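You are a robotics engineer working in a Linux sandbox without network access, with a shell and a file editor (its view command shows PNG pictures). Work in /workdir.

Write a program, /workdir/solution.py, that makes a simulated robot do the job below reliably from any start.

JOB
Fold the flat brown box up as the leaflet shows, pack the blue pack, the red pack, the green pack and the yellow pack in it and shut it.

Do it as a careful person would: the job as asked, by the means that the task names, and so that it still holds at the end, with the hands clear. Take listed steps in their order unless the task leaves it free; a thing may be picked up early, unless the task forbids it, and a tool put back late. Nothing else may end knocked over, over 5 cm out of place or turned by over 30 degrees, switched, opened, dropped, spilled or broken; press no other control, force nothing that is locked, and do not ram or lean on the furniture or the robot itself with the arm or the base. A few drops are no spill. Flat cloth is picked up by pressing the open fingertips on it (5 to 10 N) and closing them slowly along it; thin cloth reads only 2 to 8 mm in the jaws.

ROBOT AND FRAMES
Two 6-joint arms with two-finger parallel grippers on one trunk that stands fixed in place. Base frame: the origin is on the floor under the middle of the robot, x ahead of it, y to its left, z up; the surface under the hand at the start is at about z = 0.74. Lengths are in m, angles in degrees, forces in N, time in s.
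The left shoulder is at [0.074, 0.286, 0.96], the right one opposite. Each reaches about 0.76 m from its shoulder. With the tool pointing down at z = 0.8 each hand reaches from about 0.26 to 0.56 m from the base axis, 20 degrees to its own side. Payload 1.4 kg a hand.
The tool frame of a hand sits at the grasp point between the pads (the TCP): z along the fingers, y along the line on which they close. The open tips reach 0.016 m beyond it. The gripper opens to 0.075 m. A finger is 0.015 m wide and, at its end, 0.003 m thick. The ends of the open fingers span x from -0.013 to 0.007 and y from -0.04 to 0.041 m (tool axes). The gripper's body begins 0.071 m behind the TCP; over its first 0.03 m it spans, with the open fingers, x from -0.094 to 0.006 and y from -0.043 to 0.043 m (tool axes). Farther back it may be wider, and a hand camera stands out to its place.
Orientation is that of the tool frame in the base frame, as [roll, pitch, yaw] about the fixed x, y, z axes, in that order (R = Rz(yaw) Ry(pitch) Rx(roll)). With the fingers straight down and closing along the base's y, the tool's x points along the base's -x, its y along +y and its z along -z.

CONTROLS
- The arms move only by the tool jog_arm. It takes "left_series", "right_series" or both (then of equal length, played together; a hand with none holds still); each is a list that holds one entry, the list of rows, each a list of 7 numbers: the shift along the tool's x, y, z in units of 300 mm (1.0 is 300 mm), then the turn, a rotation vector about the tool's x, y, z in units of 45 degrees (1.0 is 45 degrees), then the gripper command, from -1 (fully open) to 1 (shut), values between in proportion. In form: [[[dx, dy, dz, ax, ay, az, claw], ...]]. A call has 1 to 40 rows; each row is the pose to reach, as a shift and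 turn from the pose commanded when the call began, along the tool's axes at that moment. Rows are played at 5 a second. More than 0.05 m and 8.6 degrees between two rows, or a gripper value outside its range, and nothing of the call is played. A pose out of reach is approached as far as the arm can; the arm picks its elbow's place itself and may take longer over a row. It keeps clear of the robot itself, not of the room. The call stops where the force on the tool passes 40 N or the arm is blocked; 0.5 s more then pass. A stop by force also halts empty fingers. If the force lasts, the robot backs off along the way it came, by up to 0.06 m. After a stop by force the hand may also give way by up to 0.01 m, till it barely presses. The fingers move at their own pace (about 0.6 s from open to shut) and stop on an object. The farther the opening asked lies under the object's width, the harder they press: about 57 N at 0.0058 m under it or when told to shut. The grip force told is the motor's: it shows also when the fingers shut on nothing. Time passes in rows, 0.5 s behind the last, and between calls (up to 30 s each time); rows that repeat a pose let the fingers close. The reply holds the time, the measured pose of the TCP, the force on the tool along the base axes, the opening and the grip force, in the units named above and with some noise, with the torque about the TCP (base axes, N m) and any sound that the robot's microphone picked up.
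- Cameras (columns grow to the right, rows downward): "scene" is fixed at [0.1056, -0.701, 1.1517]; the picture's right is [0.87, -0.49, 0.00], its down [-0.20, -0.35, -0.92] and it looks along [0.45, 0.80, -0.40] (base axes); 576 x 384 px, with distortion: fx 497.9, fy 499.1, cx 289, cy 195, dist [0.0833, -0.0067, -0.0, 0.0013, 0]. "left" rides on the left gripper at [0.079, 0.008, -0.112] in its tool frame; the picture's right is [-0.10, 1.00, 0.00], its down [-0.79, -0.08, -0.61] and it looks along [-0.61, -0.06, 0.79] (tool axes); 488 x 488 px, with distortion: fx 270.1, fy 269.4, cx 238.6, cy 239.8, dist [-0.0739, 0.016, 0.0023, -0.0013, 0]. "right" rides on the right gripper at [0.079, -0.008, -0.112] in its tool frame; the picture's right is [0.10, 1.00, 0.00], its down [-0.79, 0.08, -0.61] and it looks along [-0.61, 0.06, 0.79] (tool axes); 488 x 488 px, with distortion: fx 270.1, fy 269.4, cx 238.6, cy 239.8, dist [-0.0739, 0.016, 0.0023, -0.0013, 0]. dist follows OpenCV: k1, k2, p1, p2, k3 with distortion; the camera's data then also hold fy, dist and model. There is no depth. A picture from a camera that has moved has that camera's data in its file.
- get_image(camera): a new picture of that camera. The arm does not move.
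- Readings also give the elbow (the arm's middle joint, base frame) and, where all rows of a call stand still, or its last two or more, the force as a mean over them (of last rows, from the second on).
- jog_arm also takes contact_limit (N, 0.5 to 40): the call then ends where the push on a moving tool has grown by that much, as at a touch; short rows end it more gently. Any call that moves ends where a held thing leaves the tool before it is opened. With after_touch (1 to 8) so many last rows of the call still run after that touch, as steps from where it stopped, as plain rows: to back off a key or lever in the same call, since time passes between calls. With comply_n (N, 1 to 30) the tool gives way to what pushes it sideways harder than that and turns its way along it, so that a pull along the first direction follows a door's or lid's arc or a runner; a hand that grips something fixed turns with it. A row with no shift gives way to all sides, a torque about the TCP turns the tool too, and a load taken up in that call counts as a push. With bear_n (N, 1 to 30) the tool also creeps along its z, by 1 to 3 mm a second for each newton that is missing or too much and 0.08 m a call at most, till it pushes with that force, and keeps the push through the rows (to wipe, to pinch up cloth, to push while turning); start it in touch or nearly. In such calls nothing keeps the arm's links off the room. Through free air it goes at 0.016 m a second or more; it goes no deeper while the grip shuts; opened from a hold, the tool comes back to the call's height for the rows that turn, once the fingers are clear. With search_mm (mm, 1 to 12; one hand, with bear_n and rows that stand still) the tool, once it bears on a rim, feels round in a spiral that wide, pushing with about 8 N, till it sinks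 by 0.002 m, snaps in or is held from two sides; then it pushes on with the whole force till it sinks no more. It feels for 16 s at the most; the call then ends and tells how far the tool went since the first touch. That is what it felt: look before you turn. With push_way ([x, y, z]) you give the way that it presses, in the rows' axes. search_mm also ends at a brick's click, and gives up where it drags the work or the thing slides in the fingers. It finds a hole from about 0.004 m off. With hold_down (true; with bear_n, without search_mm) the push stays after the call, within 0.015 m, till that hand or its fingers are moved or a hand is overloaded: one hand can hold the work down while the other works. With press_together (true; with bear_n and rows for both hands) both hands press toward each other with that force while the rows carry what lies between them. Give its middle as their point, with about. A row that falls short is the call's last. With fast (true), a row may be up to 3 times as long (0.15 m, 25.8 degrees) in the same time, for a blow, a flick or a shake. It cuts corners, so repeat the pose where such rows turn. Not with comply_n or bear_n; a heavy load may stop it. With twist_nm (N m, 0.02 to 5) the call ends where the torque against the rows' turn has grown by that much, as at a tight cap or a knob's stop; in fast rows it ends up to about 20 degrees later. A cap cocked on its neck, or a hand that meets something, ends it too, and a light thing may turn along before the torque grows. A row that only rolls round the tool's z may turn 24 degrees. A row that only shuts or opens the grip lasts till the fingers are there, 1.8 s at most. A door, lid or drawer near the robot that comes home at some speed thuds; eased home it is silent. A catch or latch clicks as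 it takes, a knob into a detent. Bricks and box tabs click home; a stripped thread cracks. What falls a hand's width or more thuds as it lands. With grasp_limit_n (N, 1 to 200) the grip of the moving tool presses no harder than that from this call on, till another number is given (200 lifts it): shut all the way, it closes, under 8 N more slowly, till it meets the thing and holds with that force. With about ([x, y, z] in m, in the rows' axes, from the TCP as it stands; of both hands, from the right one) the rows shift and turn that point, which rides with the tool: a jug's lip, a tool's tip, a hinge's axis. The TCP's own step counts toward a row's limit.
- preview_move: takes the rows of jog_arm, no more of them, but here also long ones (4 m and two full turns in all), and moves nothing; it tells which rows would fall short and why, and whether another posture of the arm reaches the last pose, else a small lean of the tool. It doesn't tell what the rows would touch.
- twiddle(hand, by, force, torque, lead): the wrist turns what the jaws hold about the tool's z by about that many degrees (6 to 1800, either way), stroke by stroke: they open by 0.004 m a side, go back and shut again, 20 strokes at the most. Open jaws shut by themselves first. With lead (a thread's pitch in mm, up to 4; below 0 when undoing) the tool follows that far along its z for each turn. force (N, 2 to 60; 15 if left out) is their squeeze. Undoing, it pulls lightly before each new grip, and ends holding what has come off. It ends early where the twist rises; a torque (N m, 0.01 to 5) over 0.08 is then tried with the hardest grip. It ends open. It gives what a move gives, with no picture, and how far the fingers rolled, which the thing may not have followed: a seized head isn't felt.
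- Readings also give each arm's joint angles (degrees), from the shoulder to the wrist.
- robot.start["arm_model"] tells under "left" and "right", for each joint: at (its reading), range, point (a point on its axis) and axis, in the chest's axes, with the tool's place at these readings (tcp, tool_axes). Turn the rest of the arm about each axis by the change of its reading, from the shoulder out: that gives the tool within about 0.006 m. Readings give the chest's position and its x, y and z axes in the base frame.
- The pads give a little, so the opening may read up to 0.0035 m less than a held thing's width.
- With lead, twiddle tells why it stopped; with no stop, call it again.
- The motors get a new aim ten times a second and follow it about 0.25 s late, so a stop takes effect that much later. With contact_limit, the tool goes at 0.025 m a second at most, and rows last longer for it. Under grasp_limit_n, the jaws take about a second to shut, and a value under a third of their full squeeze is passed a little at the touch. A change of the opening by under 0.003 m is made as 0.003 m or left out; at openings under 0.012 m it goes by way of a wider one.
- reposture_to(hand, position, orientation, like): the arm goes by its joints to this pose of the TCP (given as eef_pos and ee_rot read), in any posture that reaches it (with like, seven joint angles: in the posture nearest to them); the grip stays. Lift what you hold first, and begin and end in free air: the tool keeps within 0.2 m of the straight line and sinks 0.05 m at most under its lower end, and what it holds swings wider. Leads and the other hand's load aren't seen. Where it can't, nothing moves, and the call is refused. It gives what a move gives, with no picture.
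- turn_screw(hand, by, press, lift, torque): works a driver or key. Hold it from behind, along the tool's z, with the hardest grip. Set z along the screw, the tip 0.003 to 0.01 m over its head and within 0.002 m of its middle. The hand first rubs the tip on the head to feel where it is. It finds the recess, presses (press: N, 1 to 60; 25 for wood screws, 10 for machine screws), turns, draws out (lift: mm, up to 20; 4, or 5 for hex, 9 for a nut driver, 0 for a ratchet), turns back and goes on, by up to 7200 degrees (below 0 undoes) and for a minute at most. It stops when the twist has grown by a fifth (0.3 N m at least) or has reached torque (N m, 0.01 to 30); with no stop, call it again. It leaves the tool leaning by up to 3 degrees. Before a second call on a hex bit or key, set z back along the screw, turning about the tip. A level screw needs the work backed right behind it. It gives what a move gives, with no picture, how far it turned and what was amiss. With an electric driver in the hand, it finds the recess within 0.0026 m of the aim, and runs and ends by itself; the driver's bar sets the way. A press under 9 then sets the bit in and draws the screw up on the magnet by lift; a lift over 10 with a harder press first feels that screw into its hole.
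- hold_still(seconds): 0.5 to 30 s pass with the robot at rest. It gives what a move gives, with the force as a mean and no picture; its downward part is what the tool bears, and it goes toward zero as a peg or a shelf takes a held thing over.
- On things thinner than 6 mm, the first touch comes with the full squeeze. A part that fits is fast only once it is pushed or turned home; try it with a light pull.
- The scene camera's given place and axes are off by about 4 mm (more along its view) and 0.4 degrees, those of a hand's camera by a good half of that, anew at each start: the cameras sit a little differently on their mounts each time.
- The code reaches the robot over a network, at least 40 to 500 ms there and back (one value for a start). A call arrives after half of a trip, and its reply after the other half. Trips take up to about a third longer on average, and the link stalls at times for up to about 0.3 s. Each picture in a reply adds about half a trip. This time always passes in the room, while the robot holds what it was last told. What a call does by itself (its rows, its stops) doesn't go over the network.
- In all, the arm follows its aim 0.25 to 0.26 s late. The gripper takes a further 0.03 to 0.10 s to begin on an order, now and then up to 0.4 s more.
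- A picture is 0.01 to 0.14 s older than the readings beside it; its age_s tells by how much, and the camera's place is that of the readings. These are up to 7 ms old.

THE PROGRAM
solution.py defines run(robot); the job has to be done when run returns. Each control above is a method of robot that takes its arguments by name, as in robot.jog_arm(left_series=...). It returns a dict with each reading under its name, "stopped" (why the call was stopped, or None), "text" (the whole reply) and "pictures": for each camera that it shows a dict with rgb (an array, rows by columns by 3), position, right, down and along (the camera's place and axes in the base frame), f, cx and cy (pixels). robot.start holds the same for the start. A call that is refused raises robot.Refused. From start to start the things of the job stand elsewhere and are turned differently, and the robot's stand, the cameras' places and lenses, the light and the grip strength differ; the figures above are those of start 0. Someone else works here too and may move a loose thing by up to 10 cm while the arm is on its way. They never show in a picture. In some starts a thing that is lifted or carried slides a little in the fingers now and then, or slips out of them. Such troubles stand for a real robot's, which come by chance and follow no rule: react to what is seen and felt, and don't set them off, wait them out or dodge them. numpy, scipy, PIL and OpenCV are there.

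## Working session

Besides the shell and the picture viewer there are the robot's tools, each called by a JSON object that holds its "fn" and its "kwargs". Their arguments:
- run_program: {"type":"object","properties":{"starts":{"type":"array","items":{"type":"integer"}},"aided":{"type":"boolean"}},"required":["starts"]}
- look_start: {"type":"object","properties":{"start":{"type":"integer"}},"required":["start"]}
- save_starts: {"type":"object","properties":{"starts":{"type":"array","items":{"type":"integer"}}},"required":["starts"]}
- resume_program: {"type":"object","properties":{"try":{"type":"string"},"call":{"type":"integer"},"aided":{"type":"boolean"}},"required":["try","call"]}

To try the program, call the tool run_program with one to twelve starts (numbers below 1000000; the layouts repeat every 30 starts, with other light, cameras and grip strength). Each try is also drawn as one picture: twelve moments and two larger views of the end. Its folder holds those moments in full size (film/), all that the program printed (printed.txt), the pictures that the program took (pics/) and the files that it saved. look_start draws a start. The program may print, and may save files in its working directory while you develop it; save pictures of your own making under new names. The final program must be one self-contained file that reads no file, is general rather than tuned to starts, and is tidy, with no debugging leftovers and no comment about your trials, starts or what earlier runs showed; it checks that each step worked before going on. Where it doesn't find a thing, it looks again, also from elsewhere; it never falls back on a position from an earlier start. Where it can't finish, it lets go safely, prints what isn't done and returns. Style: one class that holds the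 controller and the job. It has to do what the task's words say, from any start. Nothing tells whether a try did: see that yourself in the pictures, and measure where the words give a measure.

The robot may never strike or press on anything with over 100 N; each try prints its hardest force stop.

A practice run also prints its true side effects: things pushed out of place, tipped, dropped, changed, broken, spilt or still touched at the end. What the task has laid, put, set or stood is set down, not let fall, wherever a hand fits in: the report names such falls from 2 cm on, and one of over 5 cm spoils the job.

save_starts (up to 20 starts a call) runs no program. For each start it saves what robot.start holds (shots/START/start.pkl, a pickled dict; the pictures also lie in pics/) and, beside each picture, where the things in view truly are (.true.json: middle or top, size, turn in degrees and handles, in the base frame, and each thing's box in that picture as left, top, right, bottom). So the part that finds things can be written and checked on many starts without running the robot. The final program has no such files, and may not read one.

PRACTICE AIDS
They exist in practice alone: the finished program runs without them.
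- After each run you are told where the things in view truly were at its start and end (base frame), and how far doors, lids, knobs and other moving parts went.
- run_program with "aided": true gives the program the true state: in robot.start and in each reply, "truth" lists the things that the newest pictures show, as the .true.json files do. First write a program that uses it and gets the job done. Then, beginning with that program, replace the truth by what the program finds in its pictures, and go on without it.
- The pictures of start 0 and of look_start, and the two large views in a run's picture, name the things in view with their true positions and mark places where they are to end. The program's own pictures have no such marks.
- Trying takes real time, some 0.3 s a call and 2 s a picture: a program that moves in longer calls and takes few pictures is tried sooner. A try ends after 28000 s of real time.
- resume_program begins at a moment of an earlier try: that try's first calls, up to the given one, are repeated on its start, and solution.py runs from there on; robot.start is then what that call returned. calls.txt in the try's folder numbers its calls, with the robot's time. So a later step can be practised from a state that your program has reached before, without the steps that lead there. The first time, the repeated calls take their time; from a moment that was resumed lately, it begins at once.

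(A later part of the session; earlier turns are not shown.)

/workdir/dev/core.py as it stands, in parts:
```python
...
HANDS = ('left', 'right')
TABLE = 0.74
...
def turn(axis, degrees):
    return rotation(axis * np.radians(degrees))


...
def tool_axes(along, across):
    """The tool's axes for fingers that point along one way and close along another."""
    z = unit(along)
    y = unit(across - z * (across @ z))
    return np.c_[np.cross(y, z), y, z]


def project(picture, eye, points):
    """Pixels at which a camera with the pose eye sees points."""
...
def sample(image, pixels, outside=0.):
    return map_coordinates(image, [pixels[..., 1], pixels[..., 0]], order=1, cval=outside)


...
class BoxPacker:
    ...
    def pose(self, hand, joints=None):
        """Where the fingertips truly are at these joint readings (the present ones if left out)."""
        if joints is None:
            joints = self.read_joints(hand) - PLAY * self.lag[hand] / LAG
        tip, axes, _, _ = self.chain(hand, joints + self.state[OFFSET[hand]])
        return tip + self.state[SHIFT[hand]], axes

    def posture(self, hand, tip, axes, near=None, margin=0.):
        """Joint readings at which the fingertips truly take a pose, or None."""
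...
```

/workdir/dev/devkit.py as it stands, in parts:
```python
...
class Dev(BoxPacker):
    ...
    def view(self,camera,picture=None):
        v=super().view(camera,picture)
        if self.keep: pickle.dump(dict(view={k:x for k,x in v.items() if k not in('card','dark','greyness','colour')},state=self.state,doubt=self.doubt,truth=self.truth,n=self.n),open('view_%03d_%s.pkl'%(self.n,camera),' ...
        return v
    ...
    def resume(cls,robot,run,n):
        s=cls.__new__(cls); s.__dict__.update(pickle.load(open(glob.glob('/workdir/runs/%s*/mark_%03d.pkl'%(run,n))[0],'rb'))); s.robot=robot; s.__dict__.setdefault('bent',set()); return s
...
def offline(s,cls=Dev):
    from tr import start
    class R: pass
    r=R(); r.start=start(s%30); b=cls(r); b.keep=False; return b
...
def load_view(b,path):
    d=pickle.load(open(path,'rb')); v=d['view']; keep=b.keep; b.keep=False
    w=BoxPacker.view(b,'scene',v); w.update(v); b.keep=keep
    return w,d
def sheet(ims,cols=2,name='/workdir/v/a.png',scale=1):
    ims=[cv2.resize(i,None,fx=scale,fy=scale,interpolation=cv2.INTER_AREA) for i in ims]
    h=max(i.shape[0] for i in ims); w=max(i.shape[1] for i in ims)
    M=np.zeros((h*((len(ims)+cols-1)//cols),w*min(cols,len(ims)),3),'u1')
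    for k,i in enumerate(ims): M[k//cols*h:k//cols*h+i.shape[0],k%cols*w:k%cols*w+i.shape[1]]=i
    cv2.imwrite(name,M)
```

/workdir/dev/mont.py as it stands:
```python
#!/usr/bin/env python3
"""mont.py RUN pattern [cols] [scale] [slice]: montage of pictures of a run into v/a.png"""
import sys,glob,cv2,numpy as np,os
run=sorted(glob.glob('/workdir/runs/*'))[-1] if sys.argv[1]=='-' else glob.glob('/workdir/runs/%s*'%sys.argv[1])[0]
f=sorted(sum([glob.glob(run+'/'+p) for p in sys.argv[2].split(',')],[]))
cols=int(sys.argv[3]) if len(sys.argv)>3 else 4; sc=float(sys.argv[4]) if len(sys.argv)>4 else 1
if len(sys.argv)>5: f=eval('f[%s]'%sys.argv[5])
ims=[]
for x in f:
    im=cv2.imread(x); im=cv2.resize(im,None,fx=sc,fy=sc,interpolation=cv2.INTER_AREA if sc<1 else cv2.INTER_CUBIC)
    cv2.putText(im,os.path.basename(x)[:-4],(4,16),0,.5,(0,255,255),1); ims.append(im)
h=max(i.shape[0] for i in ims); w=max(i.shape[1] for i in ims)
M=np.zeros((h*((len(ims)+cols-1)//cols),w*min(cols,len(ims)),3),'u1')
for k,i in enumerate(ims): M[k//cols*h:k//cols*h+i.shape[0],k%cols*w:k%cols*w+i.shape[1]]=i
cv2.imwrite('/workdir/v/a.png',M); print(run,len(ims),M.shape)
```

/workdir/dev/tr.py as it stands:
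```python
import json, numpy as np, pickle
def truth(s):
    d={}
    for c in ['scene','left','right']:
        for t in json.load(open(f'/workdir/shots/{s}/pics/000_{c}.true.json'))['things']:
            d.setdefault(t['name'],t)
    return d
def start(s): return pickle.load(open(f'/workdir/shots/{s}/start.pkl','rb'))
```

```bash
cd /workdir && cat runs/035*/out.txt | cut -c1-200; ./o | cut -c1-200
```

```text
down 20 l tip [-0.2 59.9  3.7] err [-0.2 -0.1  0.7] rot [ 0.1 -0.1 -1. ] F [-1.  1.  7.] w 74.9 N 0.1
moved 5 [0.03 0.   0.  ] 0 21 l tip [30.5 59.   3.2] err [ 0.5 -1.9  0.2] rot [-0.5 -0.3 -0.2] F [-4.  0.  5.] w 75.0 N 0.1
   shares [1.   0.98]
    24 true ([0.426, 0.093, 0.741], -2.0, 0) 
    est [0.4228 0.0941] -1.9 
down 26 l tip [-1.9 61.2  2.5] err [-1.9  1.2 -0.5] rot [ 0.5 -0.   0.3] F [-1.  0. 12.] w 74.9 N 0.0
moved 10 [0.03 0.   0.  ] 0 27 l tip [34.  60.4  2.7] err [ 4.1 -0.6 -0.3] rot [ 0.3 -1.1 -0.4] F [-5.  0. 10.] w 75.0 N 0.0
   shares [0.97 0.95]
    30 true ([0.457, 0.092, 0.742], -2.0, 0) 
    est [0.4543 0.0933] -1.8 
down 32 l tip [-4.  58.7  0.8] err [-4.  -1.3 -2.2] rot [-0.4  0.3  0.2] F [-4.  1. 23.] w 74.7 N 0.0
moved 20 [ 0.   -0.03  0.  ] 0 33 l tip [2.6 7.1 1.2] err [  1.6 -22.9  -1.8] rot [-4.4  0.2 -0.6] F [-1.  8. 19.] w 74.9 N 0.1
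   shares [0.96 0.98]
    36 true ([0.46, 0.049, 0.742], -4.0, 0) 
    est [0.457  0.0489] -3.8 
down 38 l tip [-2.8 61.1  2.5] err [-2.8  1.1 -0.5] rot [0.1 0.2 0. ] F [ 1. -1. 13.] w 74.9 N 0.1
moved 10 [0 0 0] 15 39 l tip [-0.7 53.8  1.6] err [-0.7 -6.2 -1.4] rot [-0.5  0.  -1.3] F [-2. -0. 10.] w 74.9 N 0.0
   shares [0.98 0.98]
    42 true ([0.46, 0.05, 0.742], -4.0, 0) 
    est [0.4577 0.0502] -3.5 
down 44 l tip [-0.4 61.1  3.7] err [-0.4  1.1  0.7] rot [-0.1 -0.1  0.2] F [-2.  0.  6.] w 74.9 N 0.1
moved 4 [0 0 0] -15 45 l tip [-0.7 60.4  2.8] err [-0.7  0.5 -0.2] rot [ 0.  -0.1  0.1] F [ 1. -1.  5.] w 74.9 N 0.1
   shares [0.87 0.97]
    48 true ([0.46, 0.05, 0.742], -4.0, 0) 
    est [0.4572 0.0506] -3.6 
down 50 l tip [-0.5 59.8  2.3] err [-0.5 -0.2 -0.7] rot [-0.2  0.1 -0.1] F [-2. -1. 14.] w 74.9 N 0.1
moved 10 [-0.03  0.03  0.  ] 0 51 l tip [-37.3  92.1   2.4] err [-5.5  4.  -0.6] rot [ 1.4  0.6 -0.5] F [ 3. -4. 11.] w 75.0 N 0.0
   shares [0.98 0.98]
    54 true ([0.433, 0.079, 0.742], -3.0, 0) 
    est [0.4299 0.0807] -2.4 
   shares [0.88 0.95]
    est [0.3708 0.0943] -6.9 LS 87 LFE -8 LBE -7 RS 80 RFE -1 RBE -1
pin 92 l tip [-6.  50.4  3.1] err [-6.   0.4 -1.9] rot [-0.   0.9  0.6] F [-2.  3. 24.] w 74.9 N 0.0
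swept 94 r tip [-91.3 -77.7  34.1] err [0. 0. 0.] rot [0. 0. 0.] F [-3. -7.  2.] w 0.0 N 34.5
    95 true ([0.374, 0.095, 0.742], -7.0, 0) LS 100 LFE 13 LBE -8 FW -1 IW 1 RS 80 RBE -1
   shares [0.74 0.91]
    98 true ([0.374, 0.094, 0.741], -7.0, 0) LS 86 LFE 1 LBE -8 IW 1 RS 80 RFE -1 RBE -1
    est [0.3705 0.0935] -7.1 LS 87 LFE 3 LBE -7 RS 79 RFE -1
MARK 98  t 177.3
swept 100 r tip [ 87.  -43.5  31.3] err [0. 0. 0.] rot [0. 0. 0.] F [-3. -2.  0.] w 0.0 N 34.5
    101 true ([0.374, 0.094, 0.741], -7.0, 0) LS 86 LBE -8 FW 1 WT 1 IW 1 RS 80 RFE -1 RBE -1
   shares [0.91 0.91]
    104 true ([0.374, 0.094, 0.741], -7.0, 0) LS 86 LFE 1 LBE -8 FW 1 WT 1 IW 1 RS 80 RFE -1 RBE -1
    est [0.3732 0.0927] -7.2 LS 86 LBE -8 RS 81 RBE 1
MARK 104  t 190.5
pin 108 r tip [ -4.3 -58.9  -3.3] err [-4.3 -8.9 -8.3] rot [-2.2  0.6 -0.2] F [-3. -0. 22.] w 74.7 N 0.0
  call 110 None ['left hand out of reach, approached as far as the arm can: row 18 (row 18: the arm would meet the other arm; short by 0.008 m and 0.0 degrees)']
Traceback (most recent call last):
  File "solution.py", line 22, in run
    b.fold_ear(h,name)
    ~~~~~~~~~~^^^^^^^^
  File "/workdir/dev/core.py", line 660, in fold_ear
    self.move(**{hand: [(path[0] + .03 * Z,)] + [(place,) for place in path]}, step=.01, hold=12)
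    ~~~~~~~~~^^^^^^^^^^^^^^^^^^^^^^^^^^^^^^^^^^^^^^^^^^^^^^^^^^^^^^^^^^^^^^^^^^^^^^^^^^^^^^^^^^^^
  File "/workdir/dev/core.py", line 257, in move
    return self.play({hand: self.plan(hand, way, counts) for hand, way in ways.items()}, hold, **options)
           ~~~~~~~~~^^^^^^^^^^^^^^^^^^^^^^^^^^^^^^^^^^^^^^^^^^^^^^^^^^^^^^^^^^^^^^^^^^^^^^^^^^^^^^^^^^^^^
  File "/workdir/dev/core.py", line 297, in play
    raise Trouble('a move was cut short: %s' % (reply['stopped'] or 'out of reach'))
core.Trouble: a move was cut short: out of reach
```

```bash
cd /workdir && ls runs/036*/pics | tr '\n' ' '; python3 dev/mont.py 036 'pics/*right.png' 3 .9 '1:6'
```

```text
110_scene.json 110_scene.png 112_left.json 112_left.png 113_scene.json 113_scene.png 120_right.json 120_right.png 123_right.json 123_right.png 124_scene.json 124_scene.png 128_right.json 128_right.png 130_right.json 130_right.png 131_scene.json 131_scene.png /workdir/runs/036_start14 3 (439, 1317, 3)
```

View /workdir/v/a.png

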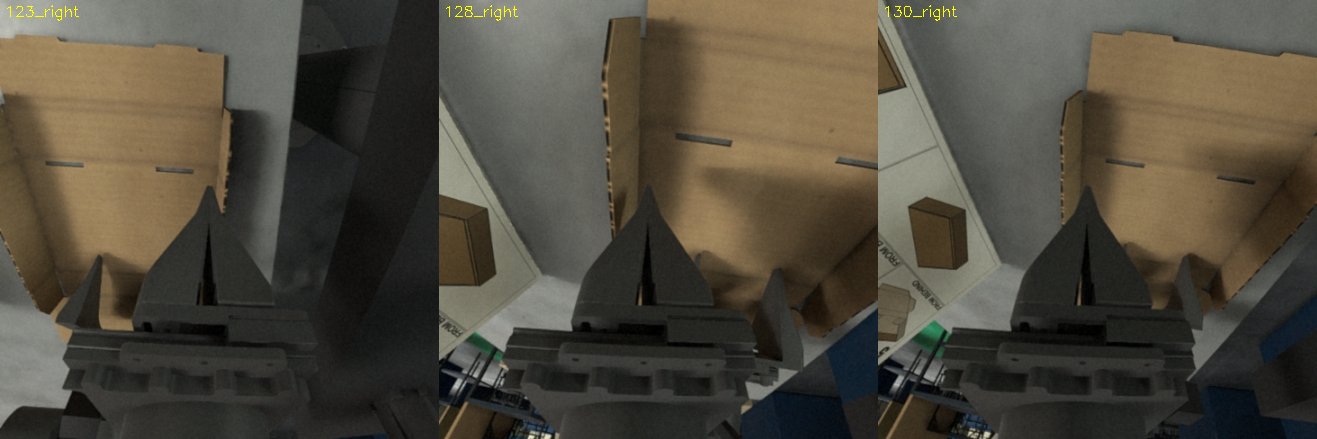

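```bash
cd /workdir && cat > /tmp/a.py <<'E'
import sys; sys.path.insert(0,'/workdir/dev')
from devkit import *
b=Dev.resume(None,'028',18)
v,d=load_view(b,glob.glob('/workdir/runs/036*/view_097_*')[0])
eye=b.eye(v); tip,R=b.pose('right',v['joints'])
# rectify on the plane x=+0.006 (tool), z from tip+5 to tip-75
ims=[]
for x in (.006,):
    zz,yy=np.mgrid[.005:-.075:-.0002,-.05:.05:.0002]
    P=tip+x*R[:,0]+yy[...,None]*R[:,1]+zz[...,None]*R[:,2]
    px=project(v,eye,P).astype('f4')
    im=cv2.remap(v['rgb'][...,::-1],px[...,0],px[...,1],cv2.INTER_CUBIC)
    im=np.clip((im/255.)**.6*255,0,255).astype('u1')
    im=cv2.resize(im,None,fx=2,fy=2)
    for k in range(0,80,10):
        cv2.line(im,(0,50+k*10),(1000,50+k*10),(0,255,255),1); cv2.putText(im,str(k),(0,48+k*10),0,.5,(0,255,255))
    for k in range(-40,41,10): cv2.line(im,(500+k*10,0),(500+k*10,800),(0,255,0),1)
    ims.append(im)
sheet(ims,1,scale=.8)
E
python3 /tmp/a.py
```

```text
(no output)
```

View /workdir/v/a.png

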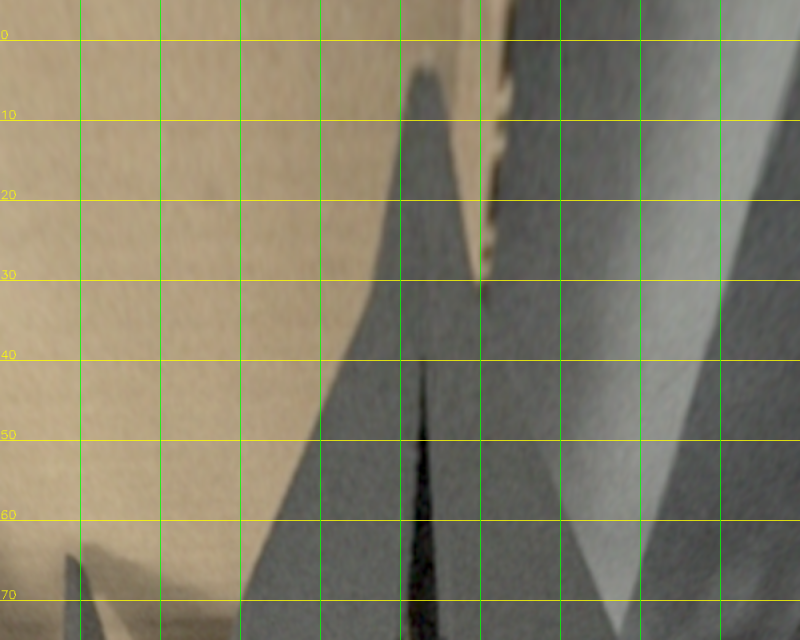

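```bash
cd /workdir && cat > /tmp/a.py <<'E'
import sys; sys.path.insert(0,'/workdir/dev')
from devkit import *
from tr import truth
b=offline(14)
print(b.arm['left']['points'][0],b.arm['right']['points'][0])
for z in (.745,.76,.80,.83):
  for roll in (0,45,90):
    ok=[r for r in np.arange(.12,.6,.005) if b.posture('left',np.array([.06+r,.3,z]),turn(Z,roll)@tool_axes(-Z,Y),margin=.05) is not None]
    print(z,roll,round(min(ok),3),round(max(ok),3),end=' | ')
  print()
ims=[]
for s in range(30):
    b=offline(s); S=b.robot.start; T=truth(s)
    xx,yy=np.mgrid[.95:.1:-.0034,.85:-.45:-.0034]; P=np.stack([xx,yy,np.full_like(xx,TABLE)],-1)
    im=np.zeros(xx.shape+(3,),'u1')
    for c in ('scene','left','right'):
        v=b.view(c,S['pictures'][c]); eye=b.eye(v); px=project(v,eye,P).astype('f4')
        ok=(sample(1-v['dark'],px)>.5)|(c=='scene'); ok&=((P-eye[0])@eye[1][:,2]>.05)&(sample(np.ones_like(v['dark']),px)>.99)
        if c!='scene': ok&=im.sum(2)==0
        im[ok]=cv2.remap(v['rgb'][...,::-1],px[...,0],px[...,1],cv2.INTER_LINEAR)[ok]
    f=lambda x,y:(int((.85-y)/.0034),int((.95-x)/.0034))
    for y in (0,.3,.6): cv2.line(im,f(.95,y),f(.1,y),(0,255,255),1)
    for x in (.3,.6): cv2.line(im,f(x,-.45),f(x,.85),(0,255,255),1)
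    cv2.putText(im,str(s),(3,18),0,.6,(0,0,255),2); ims.append(im)
sheet(ims,5,scale=1)
E
python3 /tmp/a.py
```

```text
[0.0601 0.3002 0.919 ] [ 0.0601 -0.2998  0.919 ]
0.745 0 0.12 0.49 | 0.745 45 0.12 0.5 | 0.745 90 0.12 0.53 | 
0.76 0 0.12 0.485 | 0.76 45 0.12 0.5 | 0.76 90 0.12 0.53 | 
0.8 0 0.12 0.48 | 0.8 45 0.12 0.49 | 0.8 90 0.12 0.525 | 
0.83 0 0.12 0.47 | 0.83 45 0.12 0.485 | 0.83 90 0.12 0.515 | 
```

View /workdir/v/a.png

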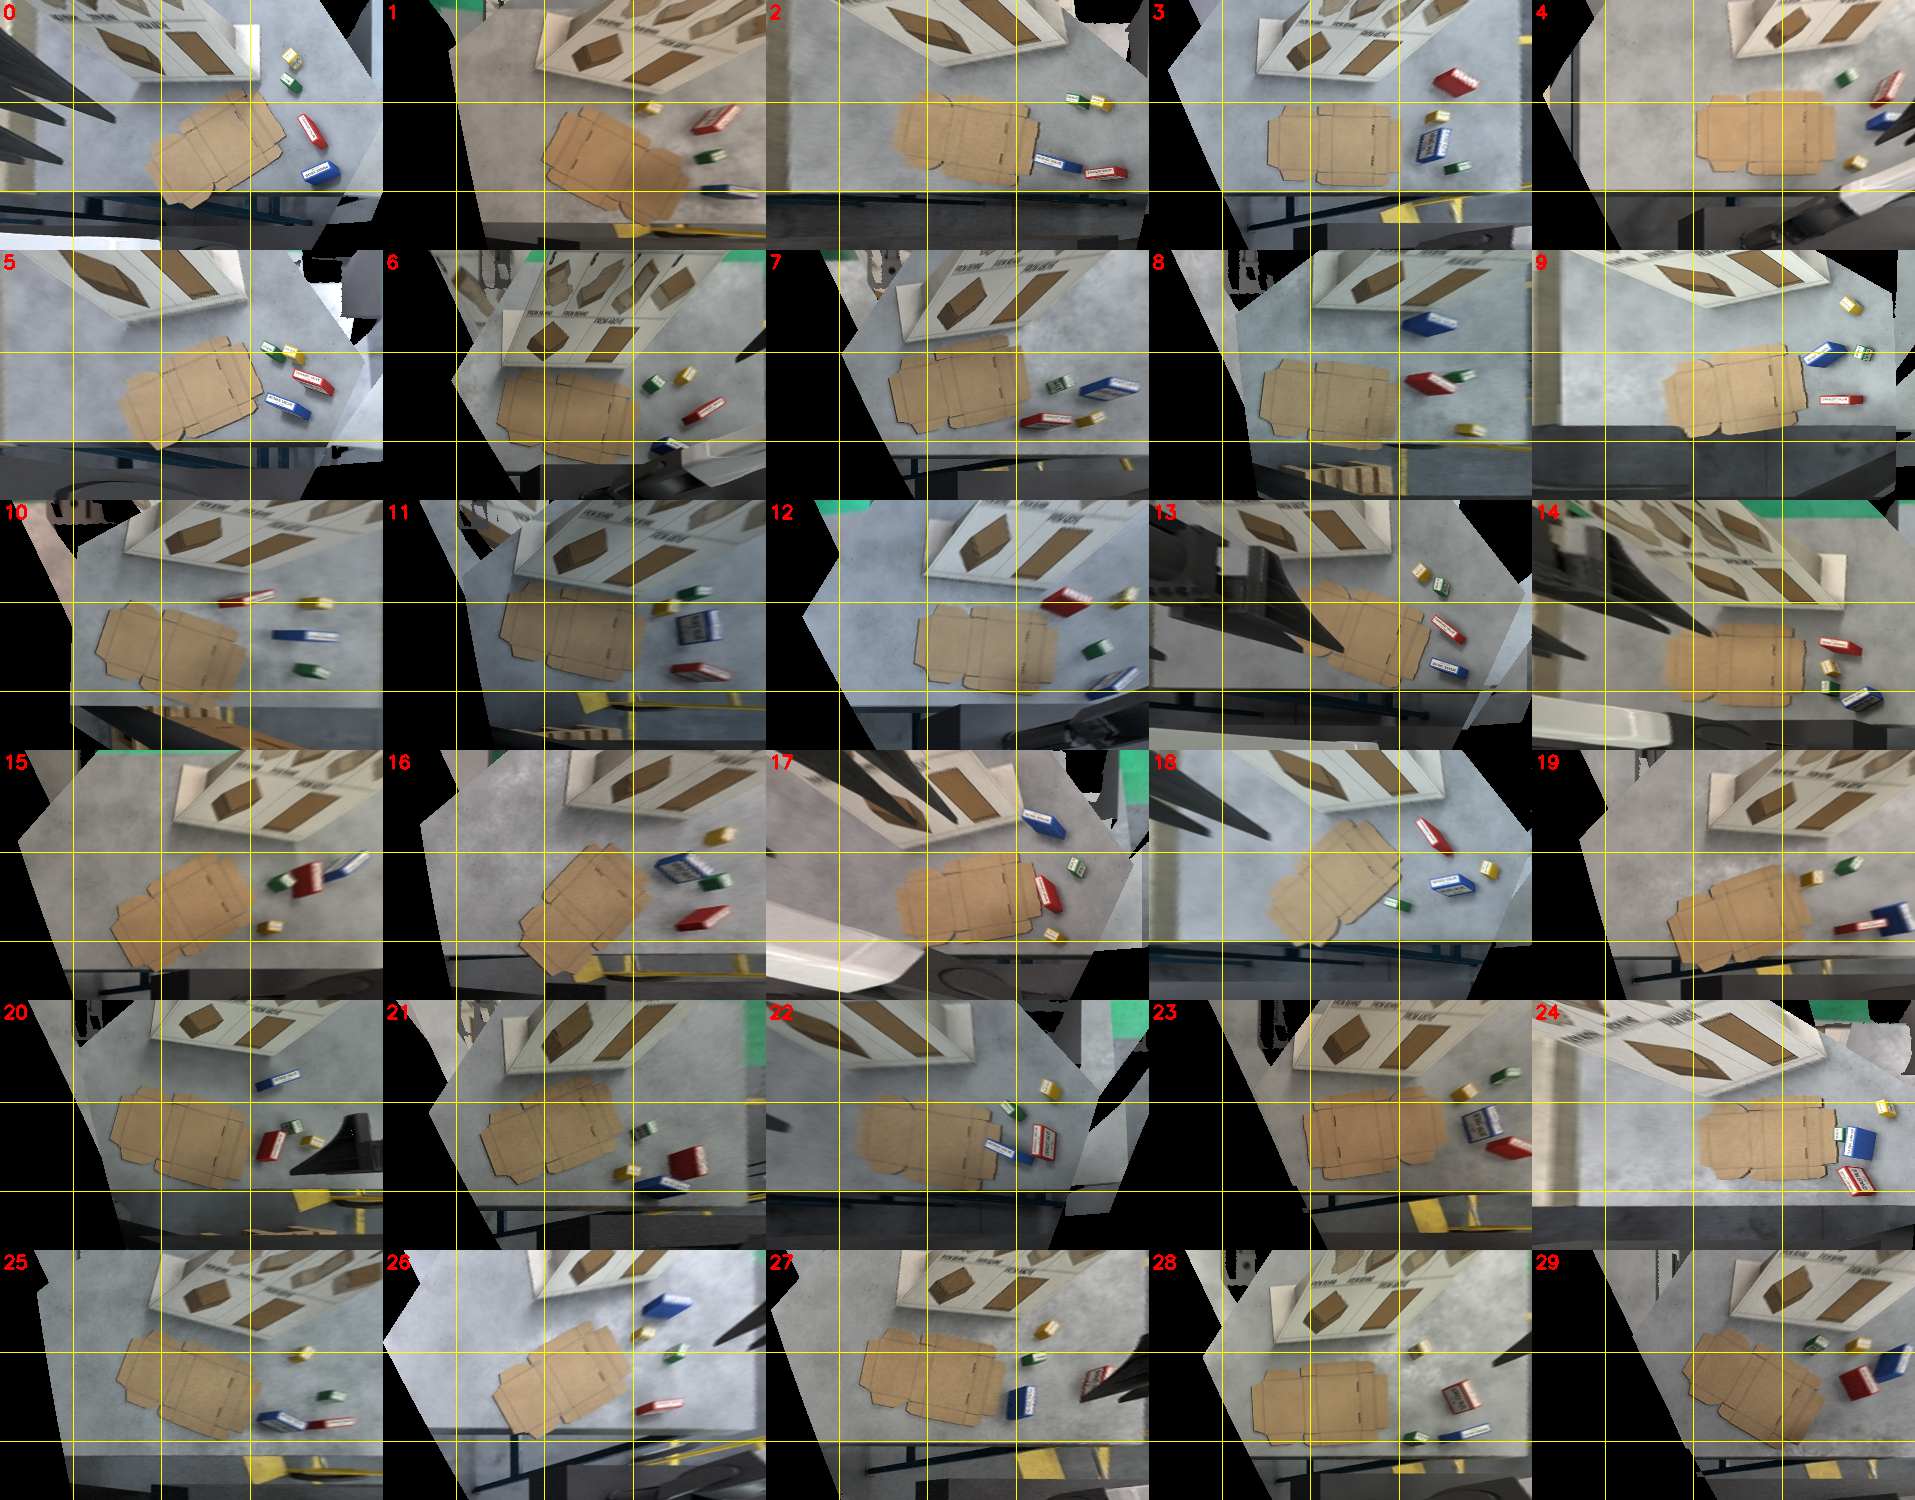

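```bash
cd /workdir && cat > /tmp/a.py <<'E'
import sys; sys.path.insert(0,'/workdir/dev')
from devkit import *
def find_tip(b,v,guess):
    g=cv2.GaussianBlur(v['rgb'].astype('f4').max(2),(0,0),.6)
    yy,xx=np.mgrid[-22:22:.25,-22:22:.25]
    patch=sample(g,guess+np.stack([xx,yy],-1))
    back=np.median(patch[:40]); dark=np.percentile(patch[-30:],10)
    m=(patch<(back+dark)/2).astype('u1')
    n,lab,st,_=cv2.connectedComponentsWithStats(m)
    c=[i for i in range(1,n) if st[i,1]+st[i,3]==m.shape[0] and st[i,1]>0]
    if len(c)!=1 or back<2*dark: return None
    top=st[c[0],1]; rows=lab[top:top+12]==c[0]
    return guess+[xx[top:top+12][rows].mean(),yy[top,0]],back,dark
R={h:[] for h in HANDS}; ims=[]
for s in range(30):
    b=offline(s)
    for h in HANDS:
        v=b.view(h,b.robot.start['pictures'][h]); eye=b.eye(v); tip,A=b.pose(h,v['joints']); row=[]
        for sg in (-1,1):
            P=tip+A@[.006,sg*.0383,0]; g=project(v,eye,P); r=find_tip(b,v,g)
            if s<8: 
                x,y=g.round().astype(int); im=cv2.resize(v['rgb'][y-22:y+22,x-22:x+22,::-1],None,fx=4,fy=4,interpolation=cv2.INTER_CUBIC)
                if r: cv2.circle(im,tuple(((r[0]-[x-22,y-22]+.5)*4).astype(int).tolist()),2,(0,0,255),-1)
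                ims.append(im)
            row+=list(r[0]-g) if r else [np.nan]*2
        R[h].append(row)
for h in HANDS:
    a=np.array(R[h]); print(h,np.isfinite(a[:,::2]).sum(0),np.nanmean(a,0),np.nanstd(a,0),'diff',np.nanstd(a[:,2:]-a[:,:2],0)); print(a[[2,9,14]])
sheet(ims,8)
E
python3 /tmp/a.py
```

```text
left [30 30] [-3.9912 -0.1333  0.9825 -0.2583] [4.6863 3.7404 3.102  3.0273] diff [4.8666 2.0754]
[[-10.5564  -2.75    -3.1492  -4.    ]
 [ -2.0795  -1.       2.715   -1.75  ]
 [ -0.5675   1.25     0.8587   1.5   ]]
right [27 26] [-2.6848  0.1389  2.1587  0.9808] [4.8494 3.6826 3.4627 3.3569] diff [2.321  3.1625]
[[-11.3127   5.25    -2.0635   6.25  ]
 [ -1.3484  -1.75     7.9256  -1.    ]
 [-11.0853   3.25    -4.3755   4.    ]]
```

View /workdir/v/a.png

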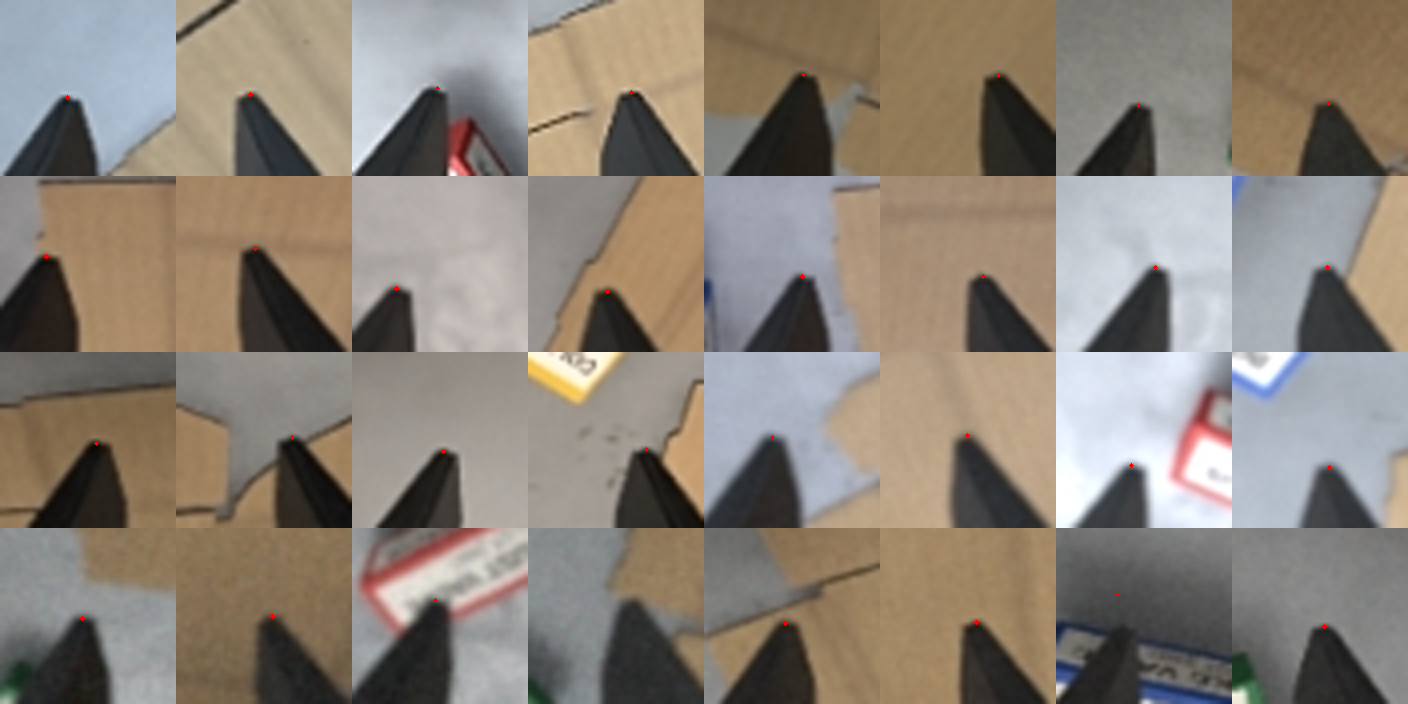

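```bash
cd /workdir && cat > /tmp/a.py <<'E'
import sys; sys.path.insert(0,'/workdir/dev')
from devkit import *
from tr import start,truth
for s in range(30):
    p=start(s)['pictures']['scene']; t=truth(s)['flat brown box']
    print(s,np.round(p['position'],2),np.round(p['along'],2),round(p['f']),t['centre'][:2],t['yaw'],np.round(start(s)['chest position'],2))
E
python3 /tmp/a.py; ls runs/02[5-8]*/ | grep -c view_; ls runs/027*
```

```text
0 [ 0.11 -0.7   1.15] [ 0.45  0.8  -0.4 ] 498 [0.477, 0.073] 33.0 [-0.    0.    0.96]
1 [0.24 1.17 1.24] [ 0.19 -0.93 -0.31] 508 [0.413, 0.143] 153.0 [-0.   -0.    0.96]
2 [ 0.22 -0.92  1.12] [ 0.2   0.93 -0.32] 508 [0.476, 0.093] -10.0 [ 0.   -0.    0.96]
3 [0.04 1.18 1.3 ] [ 0.39 -0.84 -0.37] 508 [0.463, 0.147] -2.0 [-0.    0.    0.96]
4 [-0.28  1.27  1.51] [ 0.44 -0.81 -0.39] 508 [0.49, 0.014] 0.0 [-0.    0.    0.96]
5 [ 0.08 -0.7   1.08] [ 0.43  0.87 -0.25] 508 [0.481, 0.143] 23.0 [0.   0.   0.96]
6 [-0.05  0.82  1.27] [ 0.46 -0.74 -0.48] 508 [0.376, 0.165] -12.0 [ 0.   -0.    0.96]
7 [0.1  0.89 1.09] [ 0.44 -0.85 -0.28] 508 [0.496, 0.138] 12.0 [-0.   -0.    0.96]
8 [0.37 0.95 1.1 ] [ 0.12 -0.94 -0.31] 467 [0.431, 0.177] -7.0 [-0.    0.    0.96]
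9 [ 0.48 -0.84  1.12] [-0.02  0.95 -0.31] 459 [0.475, 0.093] 9.0 [0.   0.   0.96]
10 [0.51 1.02 1.07] [-0.04 -0.96 -0.28] 456 [0.412, 0.234] -18.0 [-0.   -0.    0.96]
11 [0.29 1.01 1.08] [ 0.18 -0.95 -0.25] 508 [0.495, 0.164] -13.0 [-0.    0.    0.96]
12 [-0.1   1.07  1.18] [ 0.48 -0.83 -0.27] 508 [0.434, 0.06] -6.0 [-0.    0.    0.96]
13 [ 0.12 -0.7   1.24] [ 0.38  0.8  -0.46] 508 [0.476, 0.086] -19.0 [-0.   -0.    0.96]
14 [-0.03 -1.12  1.28] [ 0.3   0.88 -0.36] 508 [0.405, 0.094] -2.0 [0.   0.   0.96]
15 [0.03 1.22 1.28] [ 0.33 -0.87 -0.37] 508 [0.418, 0.19] 30.0 [0.   0.   0.96]
16 [0.21 1.25 1.15] [ 0.19 -0.95 -0.25] 508 [0.441, 0.141] 46.0 [ 0.   -0.    0.96]
17 [ 0.03 -0.71  1.14] [ 0.42  0.85 -0.32] 508 [0.441, 0.08] 10.0 [-0.    0.    0.96]
18 [ 0.17 -0.79  1.08] [ 0.38  0.89 -0.26] 508 [0.534, 0.173] 43.0 [-0.   -0.    0.96]
19 [0.08 1.15 1.23] [ 0.28 -0.9  -0.33] 508 [0.394, 0.084] 19.0 [-0.   -0.    0.96]
20 [0.32 0.9  1.29] [ 0.2  -0.82 -0.54] 487 [0.465, 0.172] -16.0 [0.   0.   0.96]
21 [0.05 0.99 1.09] [ 0.46 -0.85 -0.26] 508 [0.527, 0.224] 21.0 [-0.   -0.    0.96]
22 [ 0.21 -0.64  1.05] [ 0.31  0.92 -0.23] 508 [0.453, 0.222] -10.0 [ 0.   -0.    0.96]
23 [0.16 0.78 1.13] [ 0.39 -0.85 -0.34] 487 [0.496, 0.146] -172.0 [-0.   -0.    0.96]
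24 [ 0.31 -0.95  1.06] [ 0.06  0.97 -0.22] 508 [0.481, -0.014] 3.0 [0.   0.   0.96]
25 [0.24 1.29 1.33] [ 0.17 -0.91 -0.38] 508 [0.472, 0.164] -21.0 [0.   0.   0.96]
26 [-0.05  1.2   1.27] [ 0.46 -0.82 -0.34] 508 [0.54, 0.18] 30.0 [0.   0.   0.96]
27 [0.07 1.27 1.39] [ 0.32 -0.85 -0.43] 508 [0.514, 0.248] -11.0 [0.   0.   0.96]
28 [0.08 0.89 1.18] [ 0.41 -0.82 -0.41] 449 [0.43, 0.207] 3.0 [-0.   -0.    0.96]
29 [0.12 0.79 1.17] [ 0.43 -0.83 -0.36] 508 [0.453, 0.057] -30.0 [ 0.   -0.    0.96]
33
runs/027_start2:
calls.txt
film
film.png
log.pkl
out.txt
pics
printed.txt
solution.py

runs/027_start9:
calls.txt
film
film.png
log.pkl
out.txt
pics
printed.txt
solution.py
```

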